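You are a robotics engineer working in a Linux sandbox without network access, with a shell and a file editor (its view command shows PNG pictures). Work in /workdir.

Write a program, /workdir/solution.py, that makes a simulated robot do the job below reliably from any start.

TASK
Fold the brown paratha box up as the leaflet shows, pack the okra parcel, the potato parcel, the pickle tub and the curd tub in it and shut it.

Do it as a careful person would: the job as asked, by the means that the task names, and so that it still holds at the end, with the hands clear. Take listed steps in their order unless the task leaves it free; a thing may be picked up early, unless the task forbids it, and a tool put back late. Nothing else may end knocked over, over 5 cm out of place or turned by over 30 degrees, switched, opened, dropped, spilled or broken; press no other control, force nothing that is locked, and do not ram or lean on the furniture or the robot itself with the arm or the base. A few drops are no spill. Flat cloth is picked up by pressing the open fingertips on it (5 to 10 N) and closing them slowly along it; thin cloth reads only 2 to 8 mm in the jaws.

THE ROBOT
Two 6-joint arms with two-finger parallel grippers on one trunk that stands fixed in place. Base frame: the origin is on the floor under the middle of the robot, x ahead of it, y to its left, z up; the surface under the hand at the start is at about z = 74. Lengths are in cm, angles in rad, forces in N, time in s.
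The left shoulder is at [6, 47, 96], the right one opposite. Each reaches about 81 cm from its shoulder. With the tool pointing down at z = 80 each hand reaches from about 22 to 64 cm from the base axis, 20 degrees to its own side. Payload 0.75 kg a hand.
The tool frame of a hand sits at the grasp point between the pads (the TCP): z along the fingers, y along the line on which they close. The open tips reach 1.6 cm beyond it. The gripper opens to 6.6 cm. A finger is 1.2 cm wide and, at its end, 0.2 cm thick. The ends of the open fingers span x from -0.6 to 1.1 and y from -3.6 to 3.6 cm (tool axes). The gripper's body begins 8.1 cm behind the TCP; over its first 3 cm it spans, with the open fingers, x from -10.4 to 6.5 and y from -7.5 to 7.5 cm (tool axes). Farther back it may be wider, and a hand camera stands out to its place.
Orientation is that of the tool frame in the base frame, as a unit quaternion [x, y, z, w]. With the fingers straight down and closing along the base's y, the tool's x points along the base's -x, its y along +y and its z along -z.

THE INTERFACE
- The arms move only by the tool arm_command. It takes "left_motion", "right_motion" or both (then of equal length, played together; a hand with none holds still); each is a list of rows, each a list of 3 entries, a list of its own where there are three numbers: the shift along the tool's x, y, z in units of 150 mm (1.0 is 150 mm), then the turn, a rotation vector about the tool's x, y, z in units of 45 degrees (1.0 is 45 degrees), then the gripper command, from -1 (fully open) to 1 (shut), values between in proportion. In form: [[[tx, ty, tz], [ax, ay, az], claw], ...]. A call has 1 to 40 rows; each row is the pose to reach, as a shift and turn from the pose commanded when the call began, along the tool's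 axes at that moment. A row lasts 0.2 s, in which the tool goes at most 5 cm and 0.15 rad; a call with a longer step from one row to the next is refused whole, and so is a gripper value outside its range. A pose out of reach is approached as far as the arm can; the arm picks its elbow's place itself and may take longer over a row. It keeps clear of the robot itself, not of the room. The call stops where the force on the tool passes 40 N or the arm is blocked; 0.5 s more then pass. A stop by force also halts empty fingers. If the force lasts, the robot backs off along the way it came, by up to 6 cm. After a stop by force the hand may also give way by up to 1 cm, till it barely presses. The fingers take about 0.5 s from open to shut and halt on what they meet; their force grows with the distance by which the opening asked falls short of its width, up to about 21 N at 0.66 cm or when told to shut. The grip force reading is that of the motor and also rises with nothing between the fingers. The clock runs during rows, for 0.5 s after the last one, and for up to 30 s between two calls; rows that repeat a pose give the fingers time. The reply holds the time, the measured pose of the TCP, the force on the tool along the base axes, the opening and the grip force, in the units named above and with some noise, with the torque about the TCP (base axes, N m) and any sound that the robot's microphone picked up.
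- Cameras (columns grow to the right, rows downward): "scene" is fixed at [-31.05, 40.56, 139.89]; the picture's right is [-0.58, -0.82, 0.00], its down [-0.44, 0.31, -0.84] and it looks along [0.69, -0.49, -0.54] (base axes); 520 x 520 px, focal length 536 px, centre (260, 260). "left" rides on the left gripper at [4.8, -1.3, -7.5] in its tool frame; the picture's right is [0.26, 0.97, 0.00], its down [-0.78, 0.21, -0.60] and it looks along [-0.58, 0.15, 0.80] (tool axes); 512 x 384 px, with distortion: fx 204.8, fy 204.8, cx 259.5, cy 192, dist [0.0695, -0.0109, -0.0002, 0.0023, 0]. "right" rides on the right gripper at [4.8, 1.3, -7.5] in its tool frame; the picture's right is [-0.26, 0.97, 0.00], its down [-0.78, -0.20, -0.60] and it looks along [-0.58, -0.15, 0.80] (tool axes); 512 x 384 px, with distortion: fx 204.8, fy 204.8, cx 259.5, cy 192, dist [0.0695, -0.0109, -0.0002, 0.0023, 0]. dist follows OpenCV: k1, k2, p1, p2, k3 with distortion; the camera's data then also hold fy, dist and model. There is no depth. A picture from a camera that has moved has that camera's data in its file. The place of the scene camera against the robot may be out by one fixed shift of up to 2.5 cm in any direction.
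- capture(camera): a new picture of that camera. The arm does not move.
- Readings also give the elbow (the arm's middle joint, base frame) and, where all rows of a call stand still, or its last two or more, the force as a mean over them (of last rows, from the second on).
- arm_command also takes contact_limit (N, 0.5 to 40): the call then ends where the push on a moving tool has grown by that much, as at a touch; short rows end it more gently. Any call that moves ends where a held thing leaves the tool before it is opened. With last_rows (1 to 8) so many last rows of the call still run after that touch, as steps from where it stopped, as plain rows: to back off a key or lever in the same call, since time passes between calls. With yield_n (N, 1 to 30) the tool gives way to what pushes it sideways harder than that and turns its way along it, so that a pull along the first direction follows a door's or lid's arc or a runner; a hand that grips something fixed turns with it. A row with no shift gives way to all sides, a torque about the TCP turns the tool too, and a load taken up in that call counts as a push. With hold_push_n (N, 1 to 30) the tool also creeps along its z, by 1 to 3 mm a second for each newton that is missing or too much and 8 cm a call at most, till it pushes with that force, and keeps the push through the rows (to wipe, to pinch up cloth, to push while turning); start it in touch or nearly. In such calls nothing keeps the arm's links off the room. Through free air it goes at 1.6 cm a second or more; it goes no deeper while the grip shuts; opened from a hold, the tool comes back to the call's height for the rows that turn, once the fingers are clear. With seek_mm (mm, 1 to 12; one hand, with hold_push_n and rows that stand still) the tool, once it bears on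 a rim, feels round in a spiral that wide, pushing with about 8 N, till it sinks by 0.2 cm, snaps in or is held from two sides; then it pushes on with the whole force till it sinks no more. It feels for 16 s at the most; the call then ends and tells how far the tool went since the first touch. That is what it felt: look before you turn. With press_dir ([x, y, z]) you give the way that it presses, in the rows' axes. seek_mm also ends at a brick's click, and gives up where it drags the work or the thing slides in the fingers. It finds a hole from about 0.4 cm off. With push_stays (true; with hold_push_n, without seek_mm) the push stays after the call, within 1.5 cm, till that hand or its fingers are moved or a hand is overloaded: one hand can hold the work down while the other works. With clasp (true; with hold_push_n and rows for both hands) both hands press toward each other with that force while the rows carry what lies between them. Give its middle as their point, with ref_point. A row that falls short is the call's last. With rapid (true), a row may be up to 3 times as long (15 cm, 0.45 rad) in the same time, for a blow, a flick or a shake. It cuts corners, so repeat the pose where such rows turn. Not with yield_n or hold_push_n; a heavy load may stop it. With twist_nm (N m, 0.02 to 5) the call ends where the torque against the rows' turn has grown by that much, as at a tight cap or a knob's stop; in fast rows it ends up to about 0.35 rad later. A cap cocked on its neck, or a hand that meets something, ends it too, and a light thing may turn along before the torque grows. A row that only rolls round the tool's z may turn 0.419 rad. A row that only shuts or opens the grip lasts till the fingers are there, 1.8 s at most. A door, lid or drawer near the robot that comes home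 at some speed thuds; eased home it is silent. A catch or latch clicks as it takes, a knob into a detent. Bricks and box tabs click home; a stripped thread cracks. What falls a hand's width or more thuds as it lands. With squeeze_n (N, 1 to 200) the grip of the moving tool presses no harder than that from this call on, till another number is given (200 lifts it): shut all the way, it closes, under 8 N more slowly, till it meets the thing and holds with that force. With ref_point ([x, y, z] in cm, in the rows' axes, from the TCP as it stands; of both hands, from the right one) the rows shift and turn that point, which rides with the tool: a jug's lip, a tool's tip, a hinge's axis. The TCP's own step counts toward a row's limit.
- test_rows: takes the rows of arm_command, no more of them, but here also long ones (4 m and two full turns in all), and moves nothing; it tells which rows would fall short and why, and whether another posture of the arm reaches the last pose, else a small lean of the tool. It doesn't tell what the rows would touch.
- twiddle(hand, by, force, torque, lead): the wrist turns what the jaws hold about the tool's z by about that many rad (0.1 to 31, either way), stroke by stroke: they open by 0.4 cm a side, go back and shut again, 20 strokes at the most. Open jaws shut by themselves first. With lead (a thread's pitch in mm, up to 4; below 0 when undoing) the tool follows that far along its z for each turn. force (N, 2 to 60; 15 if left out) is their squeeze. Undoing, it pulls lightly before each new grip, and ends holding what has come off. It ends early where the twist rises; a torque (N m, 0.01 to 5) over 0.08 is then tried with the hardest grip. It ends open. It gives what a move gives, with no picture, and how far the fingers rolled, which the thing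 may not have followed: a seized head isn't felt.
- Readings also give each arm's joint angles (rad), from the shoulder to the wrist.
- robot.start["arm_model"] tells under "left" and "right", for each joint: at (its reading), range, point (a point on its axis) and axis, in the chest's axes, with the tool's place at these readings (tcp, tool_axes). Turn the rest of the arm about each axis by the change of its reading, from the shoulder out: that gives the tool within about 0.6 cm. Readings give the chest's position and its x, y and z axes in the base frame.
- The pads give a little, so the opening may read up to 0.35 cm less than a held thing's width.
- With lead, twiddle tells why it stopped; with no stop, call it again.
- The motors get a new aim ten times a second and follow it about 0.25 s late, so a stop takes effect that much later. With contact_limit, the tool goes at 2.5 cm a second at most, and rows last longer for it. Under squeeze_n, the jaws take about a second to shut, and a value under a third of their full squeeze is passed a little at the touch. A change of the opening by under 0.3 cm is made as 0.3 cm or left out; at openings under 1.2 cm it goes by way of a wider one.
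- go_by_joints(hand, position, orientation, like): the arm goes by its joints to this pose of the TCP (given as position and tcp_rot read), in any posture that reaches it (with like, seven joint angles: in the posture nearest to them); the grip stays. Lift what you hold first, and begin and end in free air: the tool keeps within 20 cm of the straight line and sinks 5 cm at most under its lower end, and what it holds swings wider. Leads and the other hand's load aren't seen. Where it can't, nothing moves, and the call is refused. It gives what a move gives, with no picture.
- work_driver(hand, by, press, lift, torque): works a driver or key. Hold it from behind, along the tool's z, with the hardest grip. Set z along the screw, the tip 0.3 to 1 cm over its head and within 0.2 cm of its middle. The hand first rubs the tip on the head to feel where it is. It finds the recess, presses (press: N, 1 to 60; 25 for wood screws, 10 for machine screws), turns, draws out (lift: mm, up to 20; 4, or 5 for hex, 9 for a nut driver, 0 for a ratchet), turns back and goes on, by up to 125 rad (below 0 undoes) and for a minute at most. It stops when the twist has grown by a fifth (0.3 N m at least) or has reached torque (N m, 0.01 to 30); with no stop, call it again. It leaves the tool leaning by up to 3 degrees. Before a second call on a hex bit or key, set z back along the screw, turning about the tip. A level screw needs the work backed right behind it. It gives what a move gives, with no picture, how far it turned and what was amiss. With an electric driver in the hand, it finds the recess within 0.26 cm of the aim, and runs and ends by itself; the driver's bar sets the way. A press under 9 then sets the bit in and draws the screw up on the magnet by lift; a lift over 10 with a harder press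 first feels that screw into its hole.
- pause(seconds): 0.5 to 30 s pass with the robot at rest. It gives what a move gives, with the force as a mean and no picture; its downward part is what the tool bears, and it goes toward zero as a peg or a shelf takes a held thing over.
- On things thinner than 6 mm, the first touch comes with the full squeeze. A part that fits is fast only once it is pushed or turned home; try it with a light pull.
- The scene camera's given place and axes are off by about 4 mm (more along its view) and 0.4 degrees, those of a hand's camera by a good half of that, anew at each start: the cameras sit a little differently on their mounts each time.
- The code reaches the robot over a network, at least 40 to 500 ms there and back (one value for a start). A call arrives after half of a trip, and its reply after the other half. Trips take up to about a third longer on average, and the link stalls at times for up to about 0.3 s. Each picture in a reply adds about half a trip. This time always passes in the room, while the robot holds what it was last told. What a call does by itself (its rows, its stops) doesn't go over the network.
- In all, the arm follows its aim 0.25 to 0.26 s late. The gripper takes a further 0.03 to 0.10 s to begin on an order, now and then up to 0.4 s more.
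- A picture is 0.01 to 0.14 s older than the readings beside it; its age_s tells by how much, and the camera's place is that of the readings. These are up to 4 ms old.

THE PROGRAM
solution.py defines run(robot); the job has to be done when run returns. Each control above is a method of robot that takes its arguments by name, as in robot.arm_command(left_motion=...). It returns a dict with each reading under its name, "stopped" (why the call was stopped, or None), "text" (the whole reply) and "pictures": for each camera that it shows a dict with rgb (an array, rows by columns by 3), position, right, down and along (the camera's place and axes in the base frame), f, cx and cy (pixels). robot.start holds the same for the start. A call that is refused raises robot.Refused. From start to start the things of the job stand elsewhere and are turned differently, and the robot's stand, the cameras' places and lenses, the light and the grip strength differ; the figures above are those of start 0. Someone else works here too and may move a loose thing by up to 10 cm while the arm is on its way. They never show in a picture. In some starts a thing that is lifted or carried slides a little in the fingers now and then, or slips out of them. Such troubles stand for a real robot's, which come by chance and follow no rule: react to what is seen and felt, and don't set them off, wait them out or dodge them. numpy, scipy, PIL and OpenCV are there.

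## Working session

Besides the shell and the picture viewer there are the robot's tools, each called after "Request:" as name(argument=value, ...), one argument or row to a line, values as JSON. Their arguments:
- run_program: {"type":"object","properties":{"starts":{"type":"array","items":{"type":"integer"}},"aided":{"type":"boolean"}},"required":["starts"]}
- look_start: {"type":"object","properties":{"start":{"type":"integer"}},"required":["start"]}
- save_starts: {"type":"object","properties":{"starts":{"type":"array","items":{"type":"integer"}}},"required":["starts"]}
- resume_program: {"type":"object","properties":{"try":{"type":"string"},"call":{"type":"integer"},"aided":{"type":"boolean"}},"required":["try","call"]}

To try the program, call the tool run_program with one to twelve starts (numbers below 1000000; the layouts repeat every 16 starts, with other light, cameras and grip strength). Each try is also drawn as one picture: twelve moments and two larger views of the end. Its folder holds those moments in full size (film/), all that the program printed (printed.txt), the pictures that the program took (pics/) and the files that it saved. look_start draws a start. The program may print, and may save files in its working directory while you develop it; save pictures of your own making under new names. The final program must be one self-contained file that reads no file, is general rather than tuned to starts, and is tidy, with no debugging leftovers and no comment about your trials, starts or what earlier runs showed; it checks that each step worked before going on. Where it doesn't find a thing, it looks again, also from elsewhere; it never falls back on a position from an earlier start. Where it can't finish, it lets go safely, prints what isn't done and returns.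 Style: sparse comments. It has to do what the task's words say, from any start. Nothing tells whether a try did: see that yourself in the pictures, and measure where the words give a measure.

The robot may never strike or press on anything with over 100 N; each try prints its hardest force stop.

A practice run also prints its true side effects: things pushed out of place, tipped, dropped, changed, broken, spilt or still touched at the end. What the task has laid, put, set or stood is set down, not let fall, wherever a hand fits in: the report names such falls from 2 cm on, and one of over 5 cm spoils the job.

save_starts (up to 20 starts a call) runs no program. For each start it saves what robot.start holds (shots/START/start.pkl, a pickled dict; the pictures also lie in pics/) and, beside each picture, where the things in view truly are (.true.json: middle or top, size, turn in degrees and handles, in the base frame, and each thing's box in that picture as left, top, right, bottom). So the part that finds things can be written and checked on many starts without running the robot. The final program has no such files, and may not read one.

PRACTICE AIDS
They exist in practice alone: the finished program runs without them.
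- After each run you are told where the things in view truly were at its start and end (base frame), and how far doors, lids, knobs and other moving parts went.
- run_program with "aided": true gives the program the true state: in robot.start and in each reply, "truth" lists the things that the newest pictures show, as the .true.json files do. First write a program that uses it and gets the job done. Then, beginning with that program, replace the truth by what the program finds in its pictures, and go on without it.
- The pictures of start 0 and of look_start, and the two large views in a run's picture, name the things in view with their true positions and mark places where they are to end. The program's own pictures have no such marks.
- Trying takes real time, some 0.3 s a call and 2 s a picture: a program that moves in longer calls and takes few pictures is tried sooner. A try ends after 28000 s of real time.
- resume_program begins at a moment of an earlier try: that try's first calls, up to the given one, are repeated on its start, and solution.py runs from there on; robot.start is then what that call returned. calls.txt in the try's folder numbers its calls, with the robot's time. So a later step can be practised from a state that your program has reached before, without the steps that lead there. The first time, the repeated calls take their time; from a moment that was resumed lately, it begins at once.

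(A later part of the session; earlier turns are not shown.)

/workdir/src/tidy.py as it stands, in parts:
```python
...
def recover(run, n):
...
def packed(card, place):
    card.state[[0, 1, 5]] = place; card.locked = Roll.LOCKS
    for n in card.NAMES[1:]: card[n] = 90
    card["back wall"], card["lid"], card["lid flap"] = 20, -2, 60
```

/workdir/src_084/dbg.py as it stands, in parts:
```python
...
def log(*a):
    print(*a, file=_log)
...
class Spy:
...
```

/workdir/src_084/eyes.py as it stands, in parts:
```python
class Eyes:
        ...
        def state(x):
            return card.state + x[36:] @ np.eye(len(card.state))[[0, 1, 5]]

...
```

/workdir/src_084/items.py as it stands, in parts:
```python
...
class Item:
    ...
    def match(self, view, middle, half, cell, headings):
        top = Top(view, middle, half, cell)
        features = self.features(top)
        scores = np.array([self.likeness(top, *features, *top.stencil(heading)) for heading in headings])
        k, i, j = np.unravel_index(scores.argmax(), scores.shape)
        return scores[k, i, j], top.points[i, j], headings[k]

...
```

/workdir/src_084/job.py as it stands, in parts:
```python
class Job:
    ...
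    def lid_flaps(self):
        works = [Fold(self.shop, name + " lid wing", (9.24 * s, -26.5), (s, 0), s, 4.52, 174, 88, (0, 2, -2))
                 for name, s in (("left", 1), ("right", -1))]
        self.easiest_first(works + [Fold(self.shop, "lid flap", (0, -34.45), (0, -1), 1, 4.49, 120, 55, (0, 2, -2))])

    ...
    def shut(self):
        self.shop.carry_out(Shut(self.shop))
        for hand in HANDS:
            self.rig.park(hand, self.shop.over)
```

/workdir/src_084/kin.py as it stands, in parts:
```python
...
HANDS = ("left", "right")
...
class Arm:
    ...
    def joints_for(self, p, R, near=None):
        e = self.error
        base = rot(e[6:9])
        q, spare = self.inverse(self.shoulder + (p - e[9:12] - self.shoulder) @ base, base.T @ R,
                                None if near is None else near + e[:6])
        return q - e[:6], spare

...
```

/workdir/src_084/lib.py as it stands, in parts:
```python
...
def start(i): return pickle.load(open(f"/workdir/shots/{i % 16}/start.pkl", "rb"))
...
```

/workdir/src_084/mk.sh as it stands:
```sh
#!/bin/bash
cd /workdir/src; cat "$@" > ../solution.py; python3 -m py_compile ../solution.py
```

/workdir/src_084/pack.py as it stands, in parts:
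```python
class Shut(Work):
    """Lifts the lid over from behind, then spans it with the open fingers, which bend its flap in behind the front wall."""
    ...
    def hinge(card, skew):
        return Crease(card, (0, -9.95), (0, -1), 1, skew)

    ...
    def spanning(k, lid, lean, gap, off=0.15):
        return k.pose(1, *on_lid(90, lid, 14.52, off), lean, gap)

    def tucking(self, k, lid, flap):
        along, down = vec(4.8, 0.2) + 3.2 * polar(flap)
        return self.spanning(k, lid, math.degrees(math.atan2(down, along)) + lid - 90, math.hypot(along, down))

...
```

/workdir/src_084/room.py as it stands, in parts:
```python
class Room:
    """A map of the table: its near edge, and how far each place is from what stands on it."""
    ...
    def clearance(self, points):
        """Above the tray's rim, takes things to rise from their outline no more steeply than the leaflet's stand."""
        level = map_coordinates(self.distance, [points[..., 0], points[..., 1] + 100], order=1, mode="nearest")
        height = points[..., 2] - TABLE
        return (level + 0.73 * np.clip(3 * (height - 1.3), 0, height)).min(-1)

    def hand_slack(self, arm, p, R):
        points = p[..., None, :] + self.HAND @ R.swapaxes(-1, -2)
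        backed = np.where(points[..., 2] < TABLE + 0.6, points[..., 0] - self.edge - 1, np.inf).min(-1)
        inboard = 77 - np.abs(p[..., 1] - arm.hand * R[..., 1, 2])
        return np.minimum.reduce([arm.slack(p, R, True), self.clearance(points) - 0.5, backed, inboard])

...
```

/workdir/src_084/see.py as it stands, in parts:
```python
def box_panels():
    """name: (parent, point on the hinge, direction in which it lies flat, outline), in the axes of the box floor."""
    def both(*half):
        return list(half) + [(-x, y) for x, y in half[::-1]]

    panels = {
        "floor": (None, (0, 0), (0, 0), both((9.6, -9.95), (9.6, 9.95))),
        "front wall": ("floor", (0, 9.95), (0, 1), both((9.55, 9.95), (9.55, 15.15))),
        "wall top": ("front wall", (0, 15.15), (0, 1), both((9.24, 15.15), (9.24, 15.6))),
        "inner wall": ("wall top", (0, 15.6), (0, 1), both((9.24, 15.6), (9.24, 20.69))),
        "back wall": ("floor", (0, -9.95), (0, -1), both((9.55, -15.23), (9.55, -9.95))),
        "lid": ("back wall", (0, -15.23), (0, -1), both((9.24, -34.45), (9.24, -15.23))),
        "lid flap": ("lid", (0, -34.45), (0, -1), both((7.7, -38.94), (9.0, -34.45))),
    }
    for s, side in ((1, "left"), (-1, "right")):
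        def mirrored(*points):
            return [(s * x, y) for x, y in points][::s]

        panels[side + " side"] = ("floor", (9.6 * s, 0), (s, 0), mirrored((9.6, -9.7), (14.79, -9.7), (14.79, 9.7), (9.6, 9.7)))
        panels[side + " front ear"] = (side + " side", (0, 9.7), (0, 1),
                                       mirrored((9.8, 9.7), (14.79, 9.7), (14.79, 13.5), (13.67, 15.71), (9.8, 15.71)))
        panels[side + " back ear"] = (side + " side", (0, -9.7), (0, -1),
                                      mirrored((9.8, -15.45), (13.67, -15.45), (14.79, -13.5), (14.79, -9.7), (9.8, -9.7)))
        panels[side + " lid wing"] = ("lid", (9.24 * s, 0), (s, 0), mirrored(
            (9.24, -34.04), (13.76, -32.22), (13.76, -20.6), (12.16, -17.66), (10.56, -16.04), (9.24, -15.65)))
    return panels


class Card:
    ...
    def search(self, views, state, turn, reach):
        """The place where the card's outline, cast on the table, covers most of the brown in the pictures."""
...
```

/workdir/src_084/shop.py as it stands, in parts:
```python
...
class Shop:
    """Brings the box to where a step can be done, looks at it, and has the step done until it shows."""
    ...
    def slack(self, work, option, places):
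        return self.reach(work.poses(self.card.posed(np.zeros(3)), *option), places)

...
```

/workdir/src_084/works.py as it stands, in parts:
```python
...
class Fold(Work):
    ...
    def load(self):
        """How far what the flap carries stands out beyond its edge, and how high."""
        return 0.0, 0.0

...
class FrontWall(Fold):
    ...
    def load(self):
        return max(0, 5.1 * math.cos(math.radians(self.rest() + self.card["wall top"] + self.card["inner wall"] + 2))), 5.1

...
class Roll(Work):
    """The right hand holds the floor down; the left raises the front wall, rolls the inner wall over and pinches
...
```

View /workdir/v/m212.png

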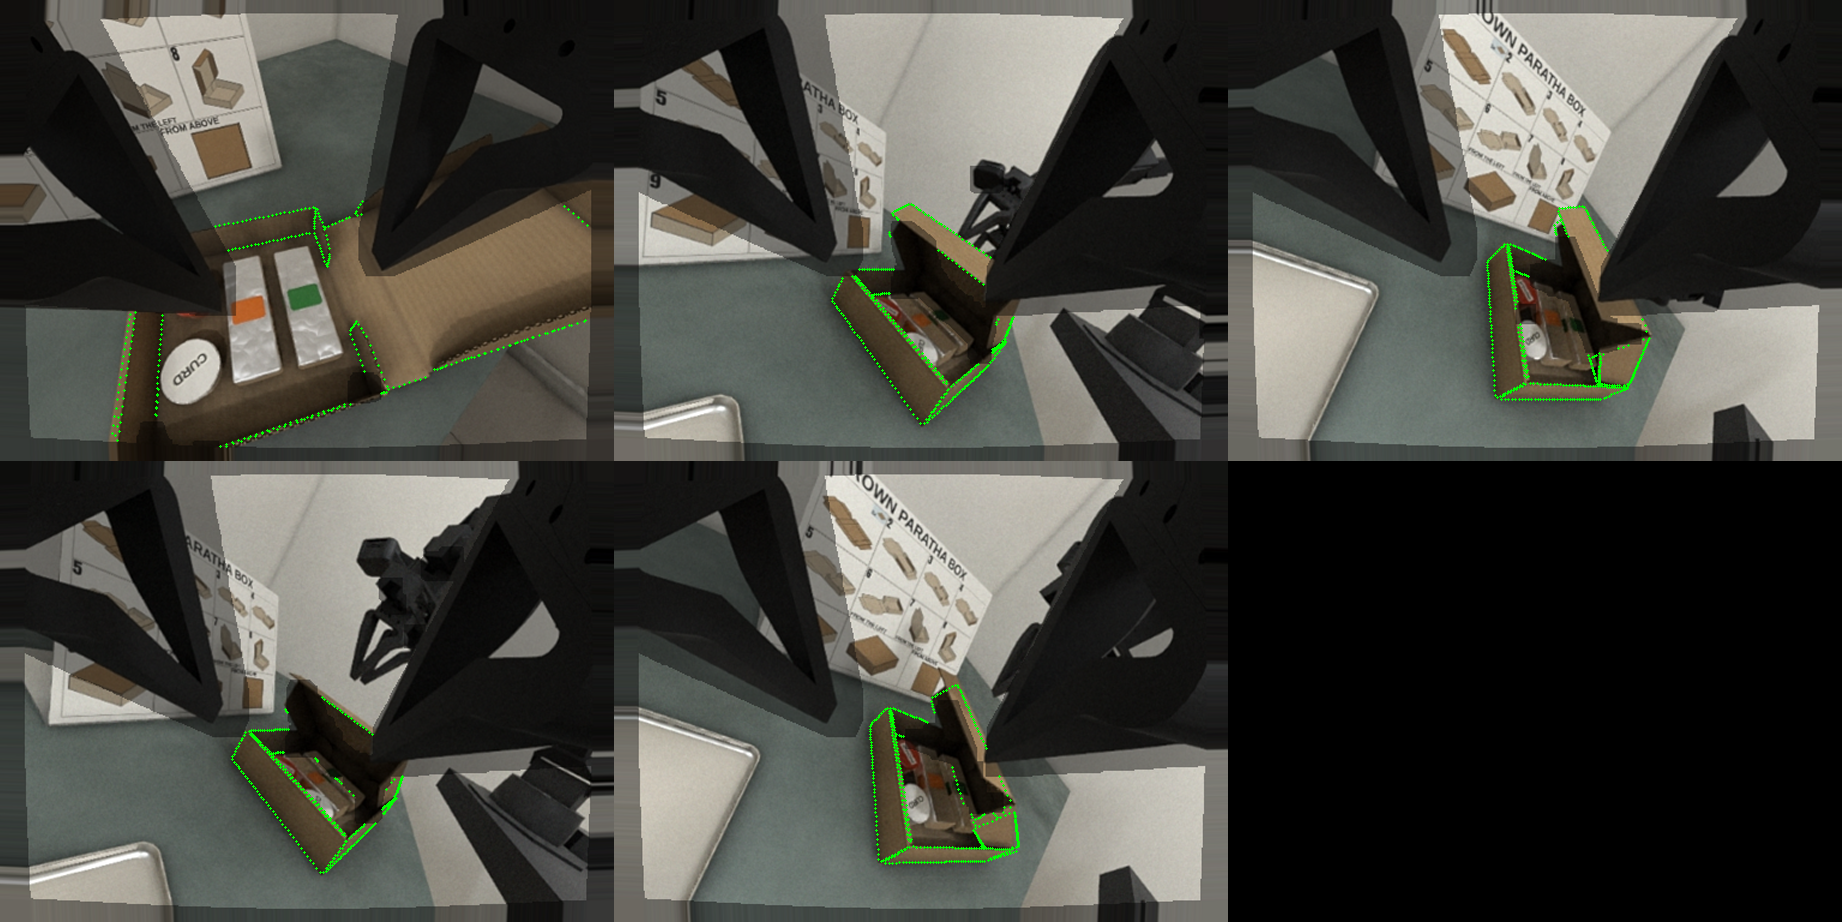

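View /workdir/v/m777778.png

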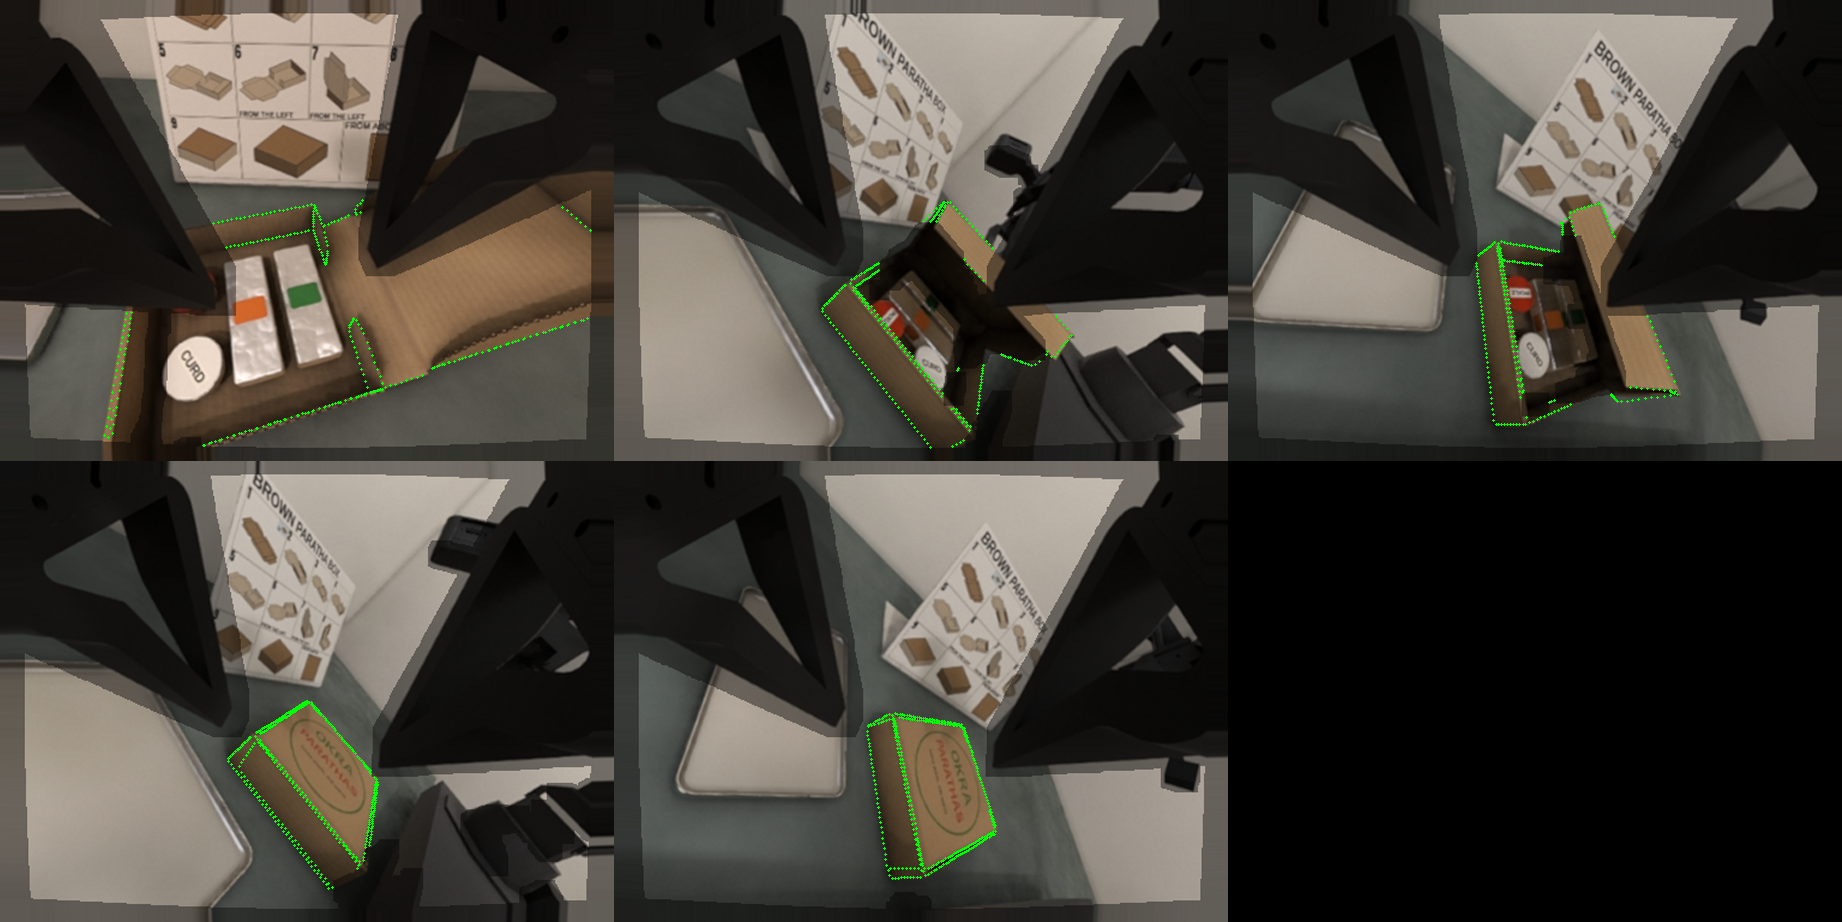

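```bash
cd /workdir; cat > src/u2.py <<'EOF'
import glob, re, sys
for d in sorted(glob.glob("/workdir/runs/08[03]_*/log.txt") + glob.glob("/workdir/runs/079_*/log.txt")):
    L = open(d).read().split("\n")
    i = [k for k, l in enumerate(L) if l.startswith("CK 10")]
    if not i: continue
    L = L[i[0]:]
    s = [k for k, l in enumerate(L) if l.startswith("SEE") and " l2 " in l]
    if not s: continue
    out = []
    for l in L[s[0] + 1:]:
        if l.startswith("SEE"): break
        m = re.match(r"\d+ t[\d.]+ r (\d+) at \[(.*?)\] err \[(.*?)\].*gap ([\d.]+).*?\| (.*)", l)
        if m:
            a = dict(re.findall(r"(\w+)=(-?\d+)", m[5]))
            out.append("%s/%s/%s z%+.1f" % (a.get("bw", "-"), a.get("l", "-"), a.get("lf", "-"), float(m[3].split()[2])))
    print(d.split("/")[3][:12], re.search(r"\] (-?\d+) err \[(.*?)\]", L[s[0]]).groups(), " | ".join(out[-8:-1]))
EOF
python3 src/u2.py | cut -c1-200
```

```text
083_start115 ('18', ' 0.06 -0.57') -/70/67 z+0.0 | -/75/107 z+0.1 | -/84/107 z+0.1 | -/85/97 z-0.1 | -/91/89 z+0.1 | -/92/88 z-0.3 | -/92/88 z-0.2
083_start129 ('18', '-0.25  0.21') -/69/66 z+0.1 | -/74/105 z+0.1 | -/82/106 z+0.0 | -/83/98 z-0.1 | -/92/88 z-0.1 | -/94/86 z-0.6 | -/94/86 z-0.3
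083_start130 ('20', '0.31 0.07') -/69/66 z+0.1 | -/74/101 z+0.1 | -/82/104 z+0.2 | -/84/95 z-0.1 | -/91/89 z+0.1 | -/92/87 z-0.4 | -/92/87 z-0.1
083_start131 ('24', ' 0.15 -0.5 ') -/68/66 z-0.0 | -/74/100 z-0.0 | -/82/102 z-0.1 | -/83/94 z-0.1 | -/91/89 z-0.0 | -/93/87 z-0.6 | -/93/87 z-0.3
083_start135 ('20', '-0.35 -0.17') -/69/63 z-0.0 | -/74/100 z+0.0 | -/83/103 z+0.1 | -/84/92 z-0.0 | -/91/88 z-0.0 | -/93/87 z-0.5 | -/93/87 z-0.1
083_start143 ('19', '-0.29  0.21') -/68/67 z+0.1 | -/74/100 z+0.1 | -/83/104 z-0.0 | -/84/94 z-0.1 | -/91/88 z+0.1 | -/93/87 z-0.6 | -/93/87 z-0.3
083_start145 ('20', '-0.14  0.12') -/69/66 z+0.1 | -/74/105 z+0.1 | -/82/107 z+0.1 | -/83/99 z-0.1 | -/91/88 z+0.1 | -/93/87 z-0.5 | -/93/87 z-0.2
083_start146 ('19', '0.46 0.01') -/68/67 z+0.1 | -/74/106 z+0.0 | -/83/108 z-0.0 | -/84/99 z-0.2 | -/91/88 z-0.1 | -/93/87 z-0.6 | -/93/87 z-0.4
083_start147 ('19', '-0.02 -0.36') -/69/62 z+0.1 | -/75/93 z+0.1 | -/84/94 z-0.0 | -/84/92 z-0.0 | -/91/89 z+0.1 | -/93/87 z-0.5 | -/93/87 z-0.2
083_start151 ('20', '-0.1  -0.13') -/69/64 z-0.0 | -/74/102 z+0.0 | -/83/106 z+0.0 | -/84/94 z-0.1 | -/91/89 z+0.1 | -/92/87 z-0.4 | -/92/87 z-0.1
083_start162 ('18', '0.47 0.16') -/68/69 z+0.0 | -/74/103 z+0.0 | -/83/105 z-0.0 | -/84/97 z-0.2 | -/91/88 z+0.1 | -/93/87 z-0.5 | -/93/87 z-0.3
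083_start163 ('22', ' 0.12 -0.48') -/69/63 z+0.1 | -/74/100 z+0.1 | -/82/104 z+0.1 | -/84/93 z-0.1 | -/91/89 z+0.1 | -/92/88 z-0.4 | -/92/88 z-0.2
```

```bash
cd /workdir/src; cat > probes/shut.py <<'EOF'


def run(robot):
    global SPY
    import glob
    SPY = Spy(robot); job = SPY.job = Job(SPY)
    n, place = {1738: (212, (45.96, -28.64, -0.425))}[min([1738], key=lambda t: abs(t - robot.start["time"]))]
    errors, job.eyes.tints, _, edge, dist = pickle.load(open("/workdir/v/rec85_%d.pkl" % n, "rb"))
    for h in HANDS: job.rig.arms[h].error = errors[h]
    room = Room.__new__(Room); room.edge, room.distance = edge, dist
    card = job.eyes.card; card.state[[0, 1, 5]] = place; card.locked = Roll.LOCKS
    for name in card.NAMES[1:]: card[name] = 90
    card["back wall"], card["lid"], card["lid flap"] = 22, 0, 60
    job.shop = Shop(job.rig, job.eyes, room)
    Shut.tries = TRIES
    try:
        job.shut()
    except Exception as e:
        log("FAIL", repr(e), traceback.format_exc())
    log("END")
EOF
(cat probes/shut.py; echo "TRIES = 1") > /tmp/runner.py; ./mk.sh kin.py rig.py see.py eyes.py room.py shop.py works.py items.py pack.py job.py dbg.py /tmp/runner.py
```

```text
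(no output)
```

Request:
resume_program(
  try="085_start212",
  call=902,
  aided=true,
)

```text
start 212: the program ran to its end; ended at 1801 s after 25 calls; force stops 0; side effects: none; picture: runs/087_start212/film.png
truly, at the start (base frame, cm): brown paratha box middle [43.6, -25.6, 74.1], turned 175.0 degrees; okra parcel middle [63.8, 14.5, 75.6], turned 148.0 degrees; brown paratha box inside top [43.6, -25.7, 74.2], turned 175.0 degrees; potato parcel middle [58.0, 18.1, 75.6], turned 150.0 degrees; pickle tub middle [57.5, 3.9, 75.8], turned 149.0 degrees; curd tub middle [51.4, 7.7, 75.8], turned 149.0 degrees; brown paratha box right side middle [31.4, -24.5, 74.1], turned to 0.0 degrees (shut 90.0, open 0.0); brown paratha box right front ear middle [32.6, -11.9, 74.1], turned to -0.0 degrees (shut 90.0, open 0.0); brown paratha box front wall middle [44.7, -13.1, 74.1], turned to -0.0 degrees (shut 90.0, open 0.0); brown paratha box wall top middle [45.0, -10.2, 74.1], turned to -0.0 degrees (shut 90.0, open 0.0); brown paratha box inner wall middle [45.2, -7.5, 74.1], turned to -0.0 degrees (shut 90.0, open 0.0); brown paratha box right back ear middle [30.4, -36.9, 74.1], turned to 0.0 degrees (shut 90.0, open 0.0); brown paratha box left side middle [55.8, -26.7, 74.1], turned to 0.0 degrees (shut 90.0, open 0.0); brown paratha box back wall middle [42.5, -38.1, 74.1], turned to -0.0 degrees (shut 90.0, open 0.0); brown paratha box left front ear middle [56.9, -14.1, 74.1], turned to -0.0 degrees (shut 90.0, open 0.0); brown paratha box left back ear middle [54.6, -39.1, 74.1], turned to 0.0 degrees (shut 90.0, open 0.0)
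truly, at the end (base frame, cm): brown paratha box middle [47.9, -24.7, 74.1], turned 157.0 degrees; okra parcel middle [45.8, -30.2, 75.4], turned -113.0 degrees; brown paratha box inside top [47.9, -24.8, 74.2], turned 157.0 degrees; potato parcel middle [48.3, -24.9, 75.4], turned 67.0 degrees; pickle tub middle [53.4, -21.3, 75.6], turned 5.0 degrees; curd tub middle [46.7, -18.2, 75.6], turned 97.0 degrees; brown paratha box lid flap middle [50.9, -17.5, 89.9], turned to 28.8 degrees (shut 90.0, open 0.0); brown paratha box lid middle [47.0, -26.9, 84.5], turned to 62.4 degrees (shut 90.0, open 0.0); brown paratha box wall top middle [51.7, -15.7, 79.3], turned to 85.1 degrees (shut 90.0, open 0.0); brown paratha box left lid wing middle [55.8, -29.1, 83.0], turned to 97.7 degrees (shut 90.0, open 0.0); brown paratha box right lid wing middle [39.2, -22.1, 83.0], turned to 96.6 degrees (shut 90.0, open 0.0); brown paratha box front wall middle [51.8, -15.5, 76.7], turned to 89.5 degrees (shut 90.0, open 0.0); brown paratha box left side middle [56.8, -28.4, 76.7], turned to 89.5 degrees (shut 90.0, open 0.0); brown paratha box right side middle [39.0, -20.9, 76.7], turned to 89.1 degrees (shut 90.0, open 0.0); brown paratha box back wall middle [43.9, -34.1, 76.7], turned to 84.4 degrees (shut 90.0, open 0.0); brown paratha box left back ear middle [50.4, -36.3, 76.7], turned to 89.3 degrees (shut 90.0, open 0.0)
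truly, parts that move: brown paratha box right side turns from 90 (shut) to 0 (open) degrees: 0 at the start, 0 to 160 on the way, 89.1 at the end; brown paratha box right front ear turns from 90 (shut) to 0 (open) degrees: -0 at the start, -67.2 to 140.3 on the way, 89.6 at the end; brown paratha box front wall turns from 90 (shut) to 0 (open) degrees: -0 at the start, -0.3 to 90.5 on the way, 89.5 at the end; brown paratha box wall top turns from 90 (shut) to 0 (open) degrees: -0 at the start, -0.3 to 87.6 on the way, 85.1 at the end; brown paratha box inner wall turns from 90 (shut) to 0 (open) degrees: -0 at the start, -0.1 to 150.5 on the way, 94.1 at the end; brown paratha box right back ear turns from 90 (shut) to 0 (open) degrees: 0 at the start, -67.1 to 172 on the way, 90 at the end; brown paratha box left side turns from 90 (shut) to 0 (open) degrees: 0 at the start, 0 to 165.7 on the way, 89.5 at the end; brown paratha box back wall turns from 90 (shut) to 0 (open) degrees: -0 at the start, -1.4 to 90.5 on the way, 84.4 at the end
```

```bash
cd /workdir; sed -E 's/ (fw|iw|wt|ls|rs|lfe|rfe|lbe|rbe)=[0-9]+//g; s/ +/ /g' runs/087_start212/log.txt | cut -c1-230; ls runs | tail -4
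```

```text
PLAN 0 shut the lid with its flaps inside here (-12,) slack 1.0 room 5.8
SEE 3 r1 share 0.99 [ 45.93 -28.64] -24 err [-0.57 -0.64] -1.3 rlw=90/97
4 t1745.3 r 15 at [ 31.11 -62.41 91.15] err [-0.14 0.11 0.05] [-0.1 0.3 0.3] F [-0.2 -0.8 3.1] gap 1.36 0.1 | [46.5, -28.0, 74.1] -23 bw=21 llw=98 l=2 lf=61 rlw=97
5 t1747.4 r 6 at [ 33.1 -58.21 76.66] err [-0.06 0.05 0.06] [0.2 0.2 0.2] F [ 0.9 -1.6 2.1] gap 0.0 18.9 | [46.5, -28.0, 74.1] -23 bw=21 llw=98 l=2 lf=63 rlw=97
6 t1754.8 r 32 at [ 47.19 -27.35 87.71] err [ 0. -0.15 -0.03] [ 0.1 -0. -0. ] F [-4.3 -1.4 0.4] gap 0.0 19.0 | [48.3, -24.2, 74.1] -24 bw=90 llw=98 l=48 lf=63 rlw=97 MOVED okra parcel [46.1, -29.7, 75.4] y-114 t0 MOVED potato parc
7 t1756.3 r 3 at [ 48.24 -24.88 89.54] err [-0.08 -0.19 -0.05] [-0.2 0.2 -0.3] F [-3.8 -2.1 0.4] gap 6.45 0.1 | [48.3, -24.1, 74.1] -24 bw=90 llw=98 l=51 lf=62 rlw=97
8 t1760.4 l 16 at [51.25 1.97 92.94] err [-0.17 -0.12 -0.06] [ 0.2 -0.2 -0.3] F [0.8 0. 1.1] gap 6.51 0.1 | [48.3, -24.1, 74.1] -24 bw=90 llw=98 l=51 lf=62 rlw=97
SEE 9 l1 share 0.96 [ 47.74 -24.42] -25 err [-0.56 -0.32] -0.7 bw=90/90 l=52/51 lf=62/62 llw=90/98 rlw=90/97
10 t1764.2 l 8 at [48.56 1.57 94.9 ] err [-0.14 0. -1.1 ] [ 0.6 0.5 -0.1] F [ 9.2 -4.8 0. ] gap 6.51 0.0 | [48.3, -24.1, 74.1] -24 bw=90 llw=98 l=51 lf=62 rlw=97
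SEE 11 l2 share 0.96 [ 47.74 -24.44] -25 err [-0.56 -0.34] -0.8 bw=91/90 l=51/51 lf=63/62 llw=90/98 rlw=90/97
12 t1768.7 l 12 at [ 29.99 38.01 102.06] err [-0.01 0.01 0.06] [-0.1 -0.4 0.2] F [ 3.1 -1.4 1.4] gap 6.51 0.0 | [48.3, -24.1, 74.1] -24 bw=90 llw=98 l=51 lf=62 rlw=97
13 t1772.5 r 14 at [ 51.11 -18.25 85.84] err [-0.11 -0.01 -0.05] [0.3 0.1 0. ] F [-5.2 -3.8 0.1] gap 6.48 0.1 | [48.3, -24.1, 74.1] -24 llw=98 l=68 lf=66 rlw=97
14 t1774.8 r 7 at [ 50.9 -18.69 85.19] err [-0.06 0.11 -0.01] [ 0.5 -0.1 0.1] F [-6.7 -5.3 0.3] gap 4.74 0.8 | [48.3, -24.1, 74.1] -24 llw=98 l=74 lf=102 rlw=97
15 t1778.1 r 12 at [ 51.39 -17.68 85.96] err [0.26 0.56 3.71] [ 2.5 -2.4 0.4] F [-23.1 -19.8 7.5] gap 4.74 0.4 | [47.9, -24.6, 74.1] -23 llw=98 l=73 lf=78 rlw=97 MOVED okra parcel [45.9, -30.2, 75.4] y-113 t0 MOVED potato parcel [
16 t1779.5 r 2 at [ 52. -17.12 86.26] err [0.58 0.69 4.3 ] [ 3. -3. 0.2] F [-10.4 -9.3 7.8] gap 5.33 0.1 | [47.9, -24.6, 74.1] -23 llw=98 l=71 lf=68 rlw=97
17 t1783.2 r 14 at [ 50.81 -19.26 81.41] err [ 0.01 -0.1 0.17] [ 0.1 -0.1 0.1] F [-5.7 -4.1 4. ] gap 3.01 0.1 | [47.9, -24.7, 74.1] -23 llw=98 l=88 lf=37 rlw=97
18 t1784.5 r 2 at [ 50.8 -19.3 80.96] err [ 0. -0.14 -0.27] [-0.3 0.1 -0.2] F [-0.4 1.2 8.8] gap 3.04 0.1 | [47.9, -24.7, 74.1] -23 llw=98 l=90 lf=5 rlw=97
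19 t1785.8 r 2 at [ 50.63 -19.25 82.65] err [-0.17 -0.09 -0.44] [-0.2 0.5 -0.1] F [ 0.3 -0.3 -3. ] gap 3.04 0.1 | [47.9, -24.7, 74.1] -23 llw=98 l=85 lf=28 rlw=97
20 t1787.6 r 4 at [ 50.77 -19.25 94.76] err [-0.03 -0.09 -0.32] [-0.1 0.2 -0.2] F [ 1.2 0.4 -3. ] gap 3.04 0.0 | [47.9, -24.7, 74.1] -23 llw=98 l=62 lf=29 rlw=97
21 t1791.3 l 14 at [52.48 4.31 92.87] err [-0.11 -0. -0.13] [ 0.7 -0.1 0. ] F [-7.4 5. 0.1] gap 6.51 0.0 | [47.9, -24.7, 74.1] -23 llw=98 l=62 lf=29 rlw=97
SEE 22 l1 share 0.96 [ 47.34 -25. ] -23 err [-0.56 -0.3 ] -0.2 bw=56/90 l=89/62 lf=35/29 llw=90/98 rlw=89/97
23 t1794.5 l 6 at [47.45 0.88 95.67] err [-0.15 -0.12 -0.33] [ 0.4 -0. -0.4] F [ 8.5 -6.3 0.1] gap 6.51 0.1 | [47.9, -24.7, 74.1] -23 llw=98 l=62 lf=29 rlw=97
SEE 24 l2 share 0.91 [ 47.34 -25.01] -23 err [-0.56 -0.31] -0.5 bw=61/90 l=88/62 lf=31/29 llw=90/98 rlw=88/97
25 t1801.1 l 11 at [ 30.09 37.82 102.16] err [ 0.09 -0.18 0.16] [-0.3 -0.4 -0.2] F [ 3.4 -1.5 0.6] gap 6.51 0.1 | [47.9, -24.7, 74.1] -23 llw=98 l=62 lf=29 rlw=97
FAIL Trouble('could not shut the lid with its flaps inside') Traceback (most recent call last):
 File "solution.py", line 2300, in run
 job.shut()
 ~~~~~~~~^^
 File "solution.py", line 2123, in shut
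 self.shop.carry_out(Shut(self.shop))
 ~~~~~~~~~~~~~~~~~~~^^^^^^^^^^^^^^^^^
 File "solution.py", line 1191, in carry_out
 raise Trouble("could not " + work.title)
sol.Trouble: could not shut the lid with its flaps inside

END
085_start777778
085_start88888
085_start999991
087_start212
```

```bash
cd /workdir/src; cat > u3.py <<'EOF'
from tidy import *
rig, E, P, room = recover(85, 212); card = E.card
packed(card, (47.74, -24.44, math.radians(-24.9)))
shop = Shop(rig, E, room); w = Shut(shop); arm = rig.arms["right"]
print(arm.range.T, arm.upper, arm.fore, arm.hand, arm.shoulder)
for skew in (-12, 0, 12):
    k = w.hinge(card, skew)
    for name, (p, R, g) in [("span62", w.spanning(k, 62, -34, 6.6)), ("70/113", w.tucking(k, 70, 113)), ("75/113", w.tucking(k, 75, 113)), ("80/113", w.tucking(k, 80, 113)), ("81/100", w.tucking(k, 81, 100)), ("80/125", w.tucking(k, 80, 125)), ("90", w.spanning(k, 90, 0, 3))]:
        q, spare = arm.joints_for(p, R)
        pts = p + Room.HAND @ R.T
        print(skew, name, q, "spare %.1f slack %.1f clear %.1f hand %.1f" % (spare, arm.slack(p, R, True), room.clearance(pts), room.hand_slack(arm, p, R)))
EOF
python3 u3.py; ls ../runs/087_start212/film
```

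```text
[[-3.05 -1.82  0.03 -3.05 -1.83 -3.05]
 [ 3.05  1.22  3.11  3.05  2.2   3.05]] 30.582663389574165 30.000868320766987 19.97266882517206 [  6. -47.  96.]
-12 span62 [0.47 0.31 1.84 0.49 0.38 0.59] spare 19.3 slack 1.0 clear 27.9 hand 1.0
-12 70/113 [ 0.69  0.93  0.83 -0.31  1.59  1.09] spare 3.0 slack 2.7 clear 19.4 hand 2.7
-12 75/113 [ 0.7   1.06  0.63 -0.35  1.73  1.06] spare 1.4 slack 1.1 clear 16.9 hand 1.1
-12 80/113 [ 0.72  1.25  0.34 -0.4   1.91  0.99] spare -0.1 slack -0.9 clear 14.6 hand -0.9
-12 81/100 [ 0.71  1.23  0.37 -0.38  1.86  1.01] spare 0.2 slack -0.6 clear 14.5 hand -0.6
-12 80/125 [ 0.72  1.25  0.34 -0.42  1.93  0.98] spare -0.3 slack -1.0 clear 14.6 hand -1.0
-12 90 [ 0.62  0.7   1.36 -0.18  0.95  1.15] spare 9.9 slack 6.8 clear 19.0 hand 6.8
0 span62 [0.39 0.38 1.72 0.69 0.64 0.37] spare 16.8 slack 4.1 clear 26.9 hand 4.1
0 70/113 [ 0.63  1.06  0.56 -0.15  1.81  1.03] spare 1.0 slack 0.7 clear 19.4 hand 0.7
0 75/113 [ 0.64  1.21  0.34 -0.2   1.96  1.01] spare -0.5 slack -0.8 clear 16.9 hand -0.8
0 80/113 [ 0.66  1.24  0.34 -0.24  2.    1.01] spare -2.0 slack -2.3 clear 14.6 hand -2.3
0 81/100 [ 0.66  1.24  0.34 -0.21  1.97  1.02] spare -1.7 slack -2.0 clear 14.5 hand -2.0
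0 80/125 [ 0.66  1.25  0.34 -0.25  2.02  1.01] spare -2.2 slack -2.5 clear 14.5 hand -2.5
0 90 [0.56 0.76 1.23 0.04 1.11 0.97] spare 7.8 slack 5.9 clear 18.9 hand 5.9
12 span62 [0.33 0.47 1.58 0.76 0.91 0.29] spare 14.0 slack 7.3 clear 24.1 hand 7.3
12 70/113 [0.57 1.18 0.34 0.02 2.01 1.02] spare -0.8 slack -1.1 clear 19.7 hand -1.1
12 75/113 [ 0.59  1.21  0.34 -0.02  2.05  1.04] spare -2.3 slack -2.6 clear 17.2 hand -2.6
12 80/113 [ 0.6   1.25  0.34 -0.06  2.09  1.05] spare -3.7 slack -4.0 clear 14.9 hand -4.0
12 81/100 [ 0.6   1.25  0.34 -0.04  2.05  1.05] spare -3.4 slack -3.7 clear 14.8 hand -3.7
12 80/125 [ 0.6   1.26  0.34 -0.08  2.11  1.05] spare -3.9 slack -4.2 clear 14.8 hand -4.2
12 90 [0.5  0.85 1.06 0.21 1.31 0.86] spare 5.6 slack 4.6 clear 17.8 hand 4.6
00_0s.png
01_54s.png
02_109s.png
03_177s.png
04_273s.png
05_429s.png
06_662s.png
07_819s.png
08_1010s.png
09_1250s.png
10_1541s.png
11_1801s.png
```

```bash
cd /workdir; cat > src/u4.py <<'EOF'
import glob, re, numpy as np
for d in sorted(glob.glob("/workdir/runs/0[78]*/log.txt")):
    L = open(d).read().split("\n")
    i = [k for k, l in enumerate(L) if l.startswith("CK 10")]
    if not i: continue
    L = L[i[0]:]
    s = [k for k, l in enumerate(L) if l.startswith("SEE") and " l2 " in l]
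    if not s: continue
    B = [np.array(eval(m[1]))[:2] for l in L[:s[0]] if (m := re.search(r"\| (\[.*?\])", l))]
    errs = []
    for l in L[s[0] + 1:]:
        if l.startswith("SEE"): break
        m = re.match(r"\d+ t[\d.]+ r (\d+) at \[(.*?)\] err \[(.*?)\]", l)
        if m: errs.append(np.linalg.norm(np.array(m[3].split(), float)))
    print(d.split("/")[3][:13], "slide %.1f" % np.linalg.norm(B[-1] - B[-8]), np.round(errs[-8:-4], 2), end="; ")
EOF
python3 src/u4.py; echo; grep -n "hover\|slides" src/shop.py src/works.py src/pack.py src/items.py src/job.py; grep -ln "class Shut" src/*.py; sed -n 40,90p src/t11.py
```

```text
src/shop.py:55:        self.shop.hover(self, option)
src/shop.py:154:        self.unsure, self.views, self.seen_from, self.slides, self.trying = {}, [], None, (), None
src/shop.py:199:        for drag in map(copy.copy, self.slides):
src/shop.py:296:    def hover(self, work, option):
src/shop.py:309:                self.hover(drag, hold)
src/shop.py:315:                self.hover(work, option)
src/shop.py:332:        self.slides = Drag(self), Shove(self)
src/works.py:214:        self.shop.hover(self, option)
src/pack.py
    if np.linalg.norm(t[:2]-near[:2])>reach+1: return 0,vec(*near[:3],0)
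    return 0.9,vec(*t[:2],near[2],t[3])
Item.spot=spot
Pack.recheck=lambda *a:None
_b=Pack.bring
def bring(self,hand,item,p,R):
    B.width[hand]=B.r[hand+"_finger_gap"]=item.WIDTH; ok=_b(self,hand,item,p,R); B.width[hand]=0
    return ok
Pack.bring=bring
_rc=Pack.recheck
def recheck(self,view): TRUE[self.last[0].name]=self.last[4].copy()
Pack.recheck=recheck
_r=Pack.route
def route(self,item):
    t=time.time(); w=self.last=_r(self,item); print("      route",w[0].name,w[1],w[2],w[3]*(1,1,1,57.3),w[4]*(1,1,1,57.3),"%.1fs"%(time.time()-t)); return w
Pack.route=route
_l=Roll.latch
def latch(self,*a):
    B.click=1; r=_l(self,*a); B.click=0; return r
Roll.latch=latch
_h=Held.do
def hdo(self,*o): _h(self,*o)
Held.do=hdo
_p=Shop.plan
def plan(self,work):
    t=time.time(); pl=_p(self,work); b,s,m=self.rate(work,self.card.place[None]); room=self.room_for(work.shapes,self.card.place[None])[0]
    if pl or s[0]<0.3 or room<0: print("   ",work.title[-22:],work.options[b[0]],"slack %.1f room %.1f"%(s[0],room),*(("->",np.round(pl[1]*(1,1,57.3)),pl[2]) if pl else ()),"%.1fs"%(time.time()-t))
    return pl
Shop.plan=plan
for i in map(int,sys.argv[1].split(',')):
    B=Bot(i); J=Job(B); room=Room.__new__(Room); room.edge,room.distance,J.eyes.card.state,err=pickle.load(open(f'/tmp/room{i}.pkl','rb'))
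    T=pickle.load(open(f'/tmp/truth{i}.pkl','rb'))
    TRUE={n:vec(*T[n]["centre"][:2],74,math.radians(T[n].get("yaw",0))) for n in [o.name for o in order()]}
    for h in HANDS: J.rig.arms[h].error=err[h]; J.rig.give_up(h)
    J.shop=Shop(J.rig,J.eyes,room); print(i,J.eyes.card.place*(1,1,57.3))
    out=[]
    for s in J.steps[1:]:
        c=B.calls,B.rows,B.pics
        try: s()
        except Exception: traceback.print_exc(limit=-3); break
        out.append("%s %d/%d/%d"%(s.__name__,B.calls-c[0],B.rows-c[1],B.pics-c[2]))
    print("  ",*out)Traceback (most recent call last):
  File "/workdir/src/u4.py", line 15, in <module>
    print(d.split("/")[3][:13], "slide %.1f" % np.linalg.norm(B[-1] - B[-8]), np.round(errs[-8:-4], 2), end="; ")
                                                                      ~^^^^
IndexError: list index out of range
```

Request:
save_starts(
  starts=[200,201,202,203,204,205,206,207,208,209,210,211,214,215,31337,500003,123457,88888,654324,999991],
)

```text
shots/200: start.pkl, pics/000_scene.true.json, pics/000_right.true.json, pics/000_left.true.json
shots/201: start.pkl, pics/000_scene.true.json, pics/000_right.true.json, pics/000_left.true.json
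shots/202: start.pkl, pics/000_scene.true.json, pics/000_right.true.json, pics/000_left.true.json
shots/203: start.pkl, pics/000_scene.true.json, pics/000_right.true.json, pics/000_left.true.json
shots/204: start.pkl, pics/000_scene.true.json, pics/000_right.true.json, pics/000_left.true.json
shots/205: start.pkl, pics/000_scene.true.json, pics/000_right.true.json, pics/000_left.true.json
shots/206: start.pkl, pics/000_scene.true.json, pics/000_right.true.json, pics/000_left.true.json
shots/207: start.pkl, pics/000_scene.true.json, pics/000_right.true.json, pics/000_left.true.json
shots/208: start.pkl, pics/000_scene.true.json, pics/000_right.true.json, pics/000_left.true.json
shots/209: start.pkl, pics/000_scene.true.json, pics/000_right.true.json, pics/000_left.true.json
shots/210: start.pkl, pics/000_scene.true.json, pics/000_right.true.json, pics/000_left.true.json
shots/211: start.pkl, pics/000_scene.true.json, pics/000_right.true.json, pics/000_left.true.json
shots/214: start.pkl, pics/000_scene.true.json, pics/000_right.true.json, pics/000_left.true.json
shots/215: start.pkl, pics/000_scene.true.json, pics/000_right.true.json, pics/000_left.true.json
shots/31337: start.pkl, pics/000_scene.true.json, pics/000_right.true.json, pics/000_left.true.json
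shots/500003: start.pkl, pics/000_scene.true.json, pics/000_right.true.json, pics/000_left.true.json
shots/123457: start.pkl, pics/000_scene.true.json, pics/000_right.true.json, pics/000_left.true.json
shots/88888: start.pkl, pics/000_scene.true.json, pics/000_right.true.json, pics/000_left.true.json
shots/654324: start.pkl, pics/000_scene.true.json, pics/000_right.true.json, pics/000_left.true.json
shots/999991: start.pkl, pics/000_scene.true.json, pics/000_right.true.json, pics/000_left.true.json
```

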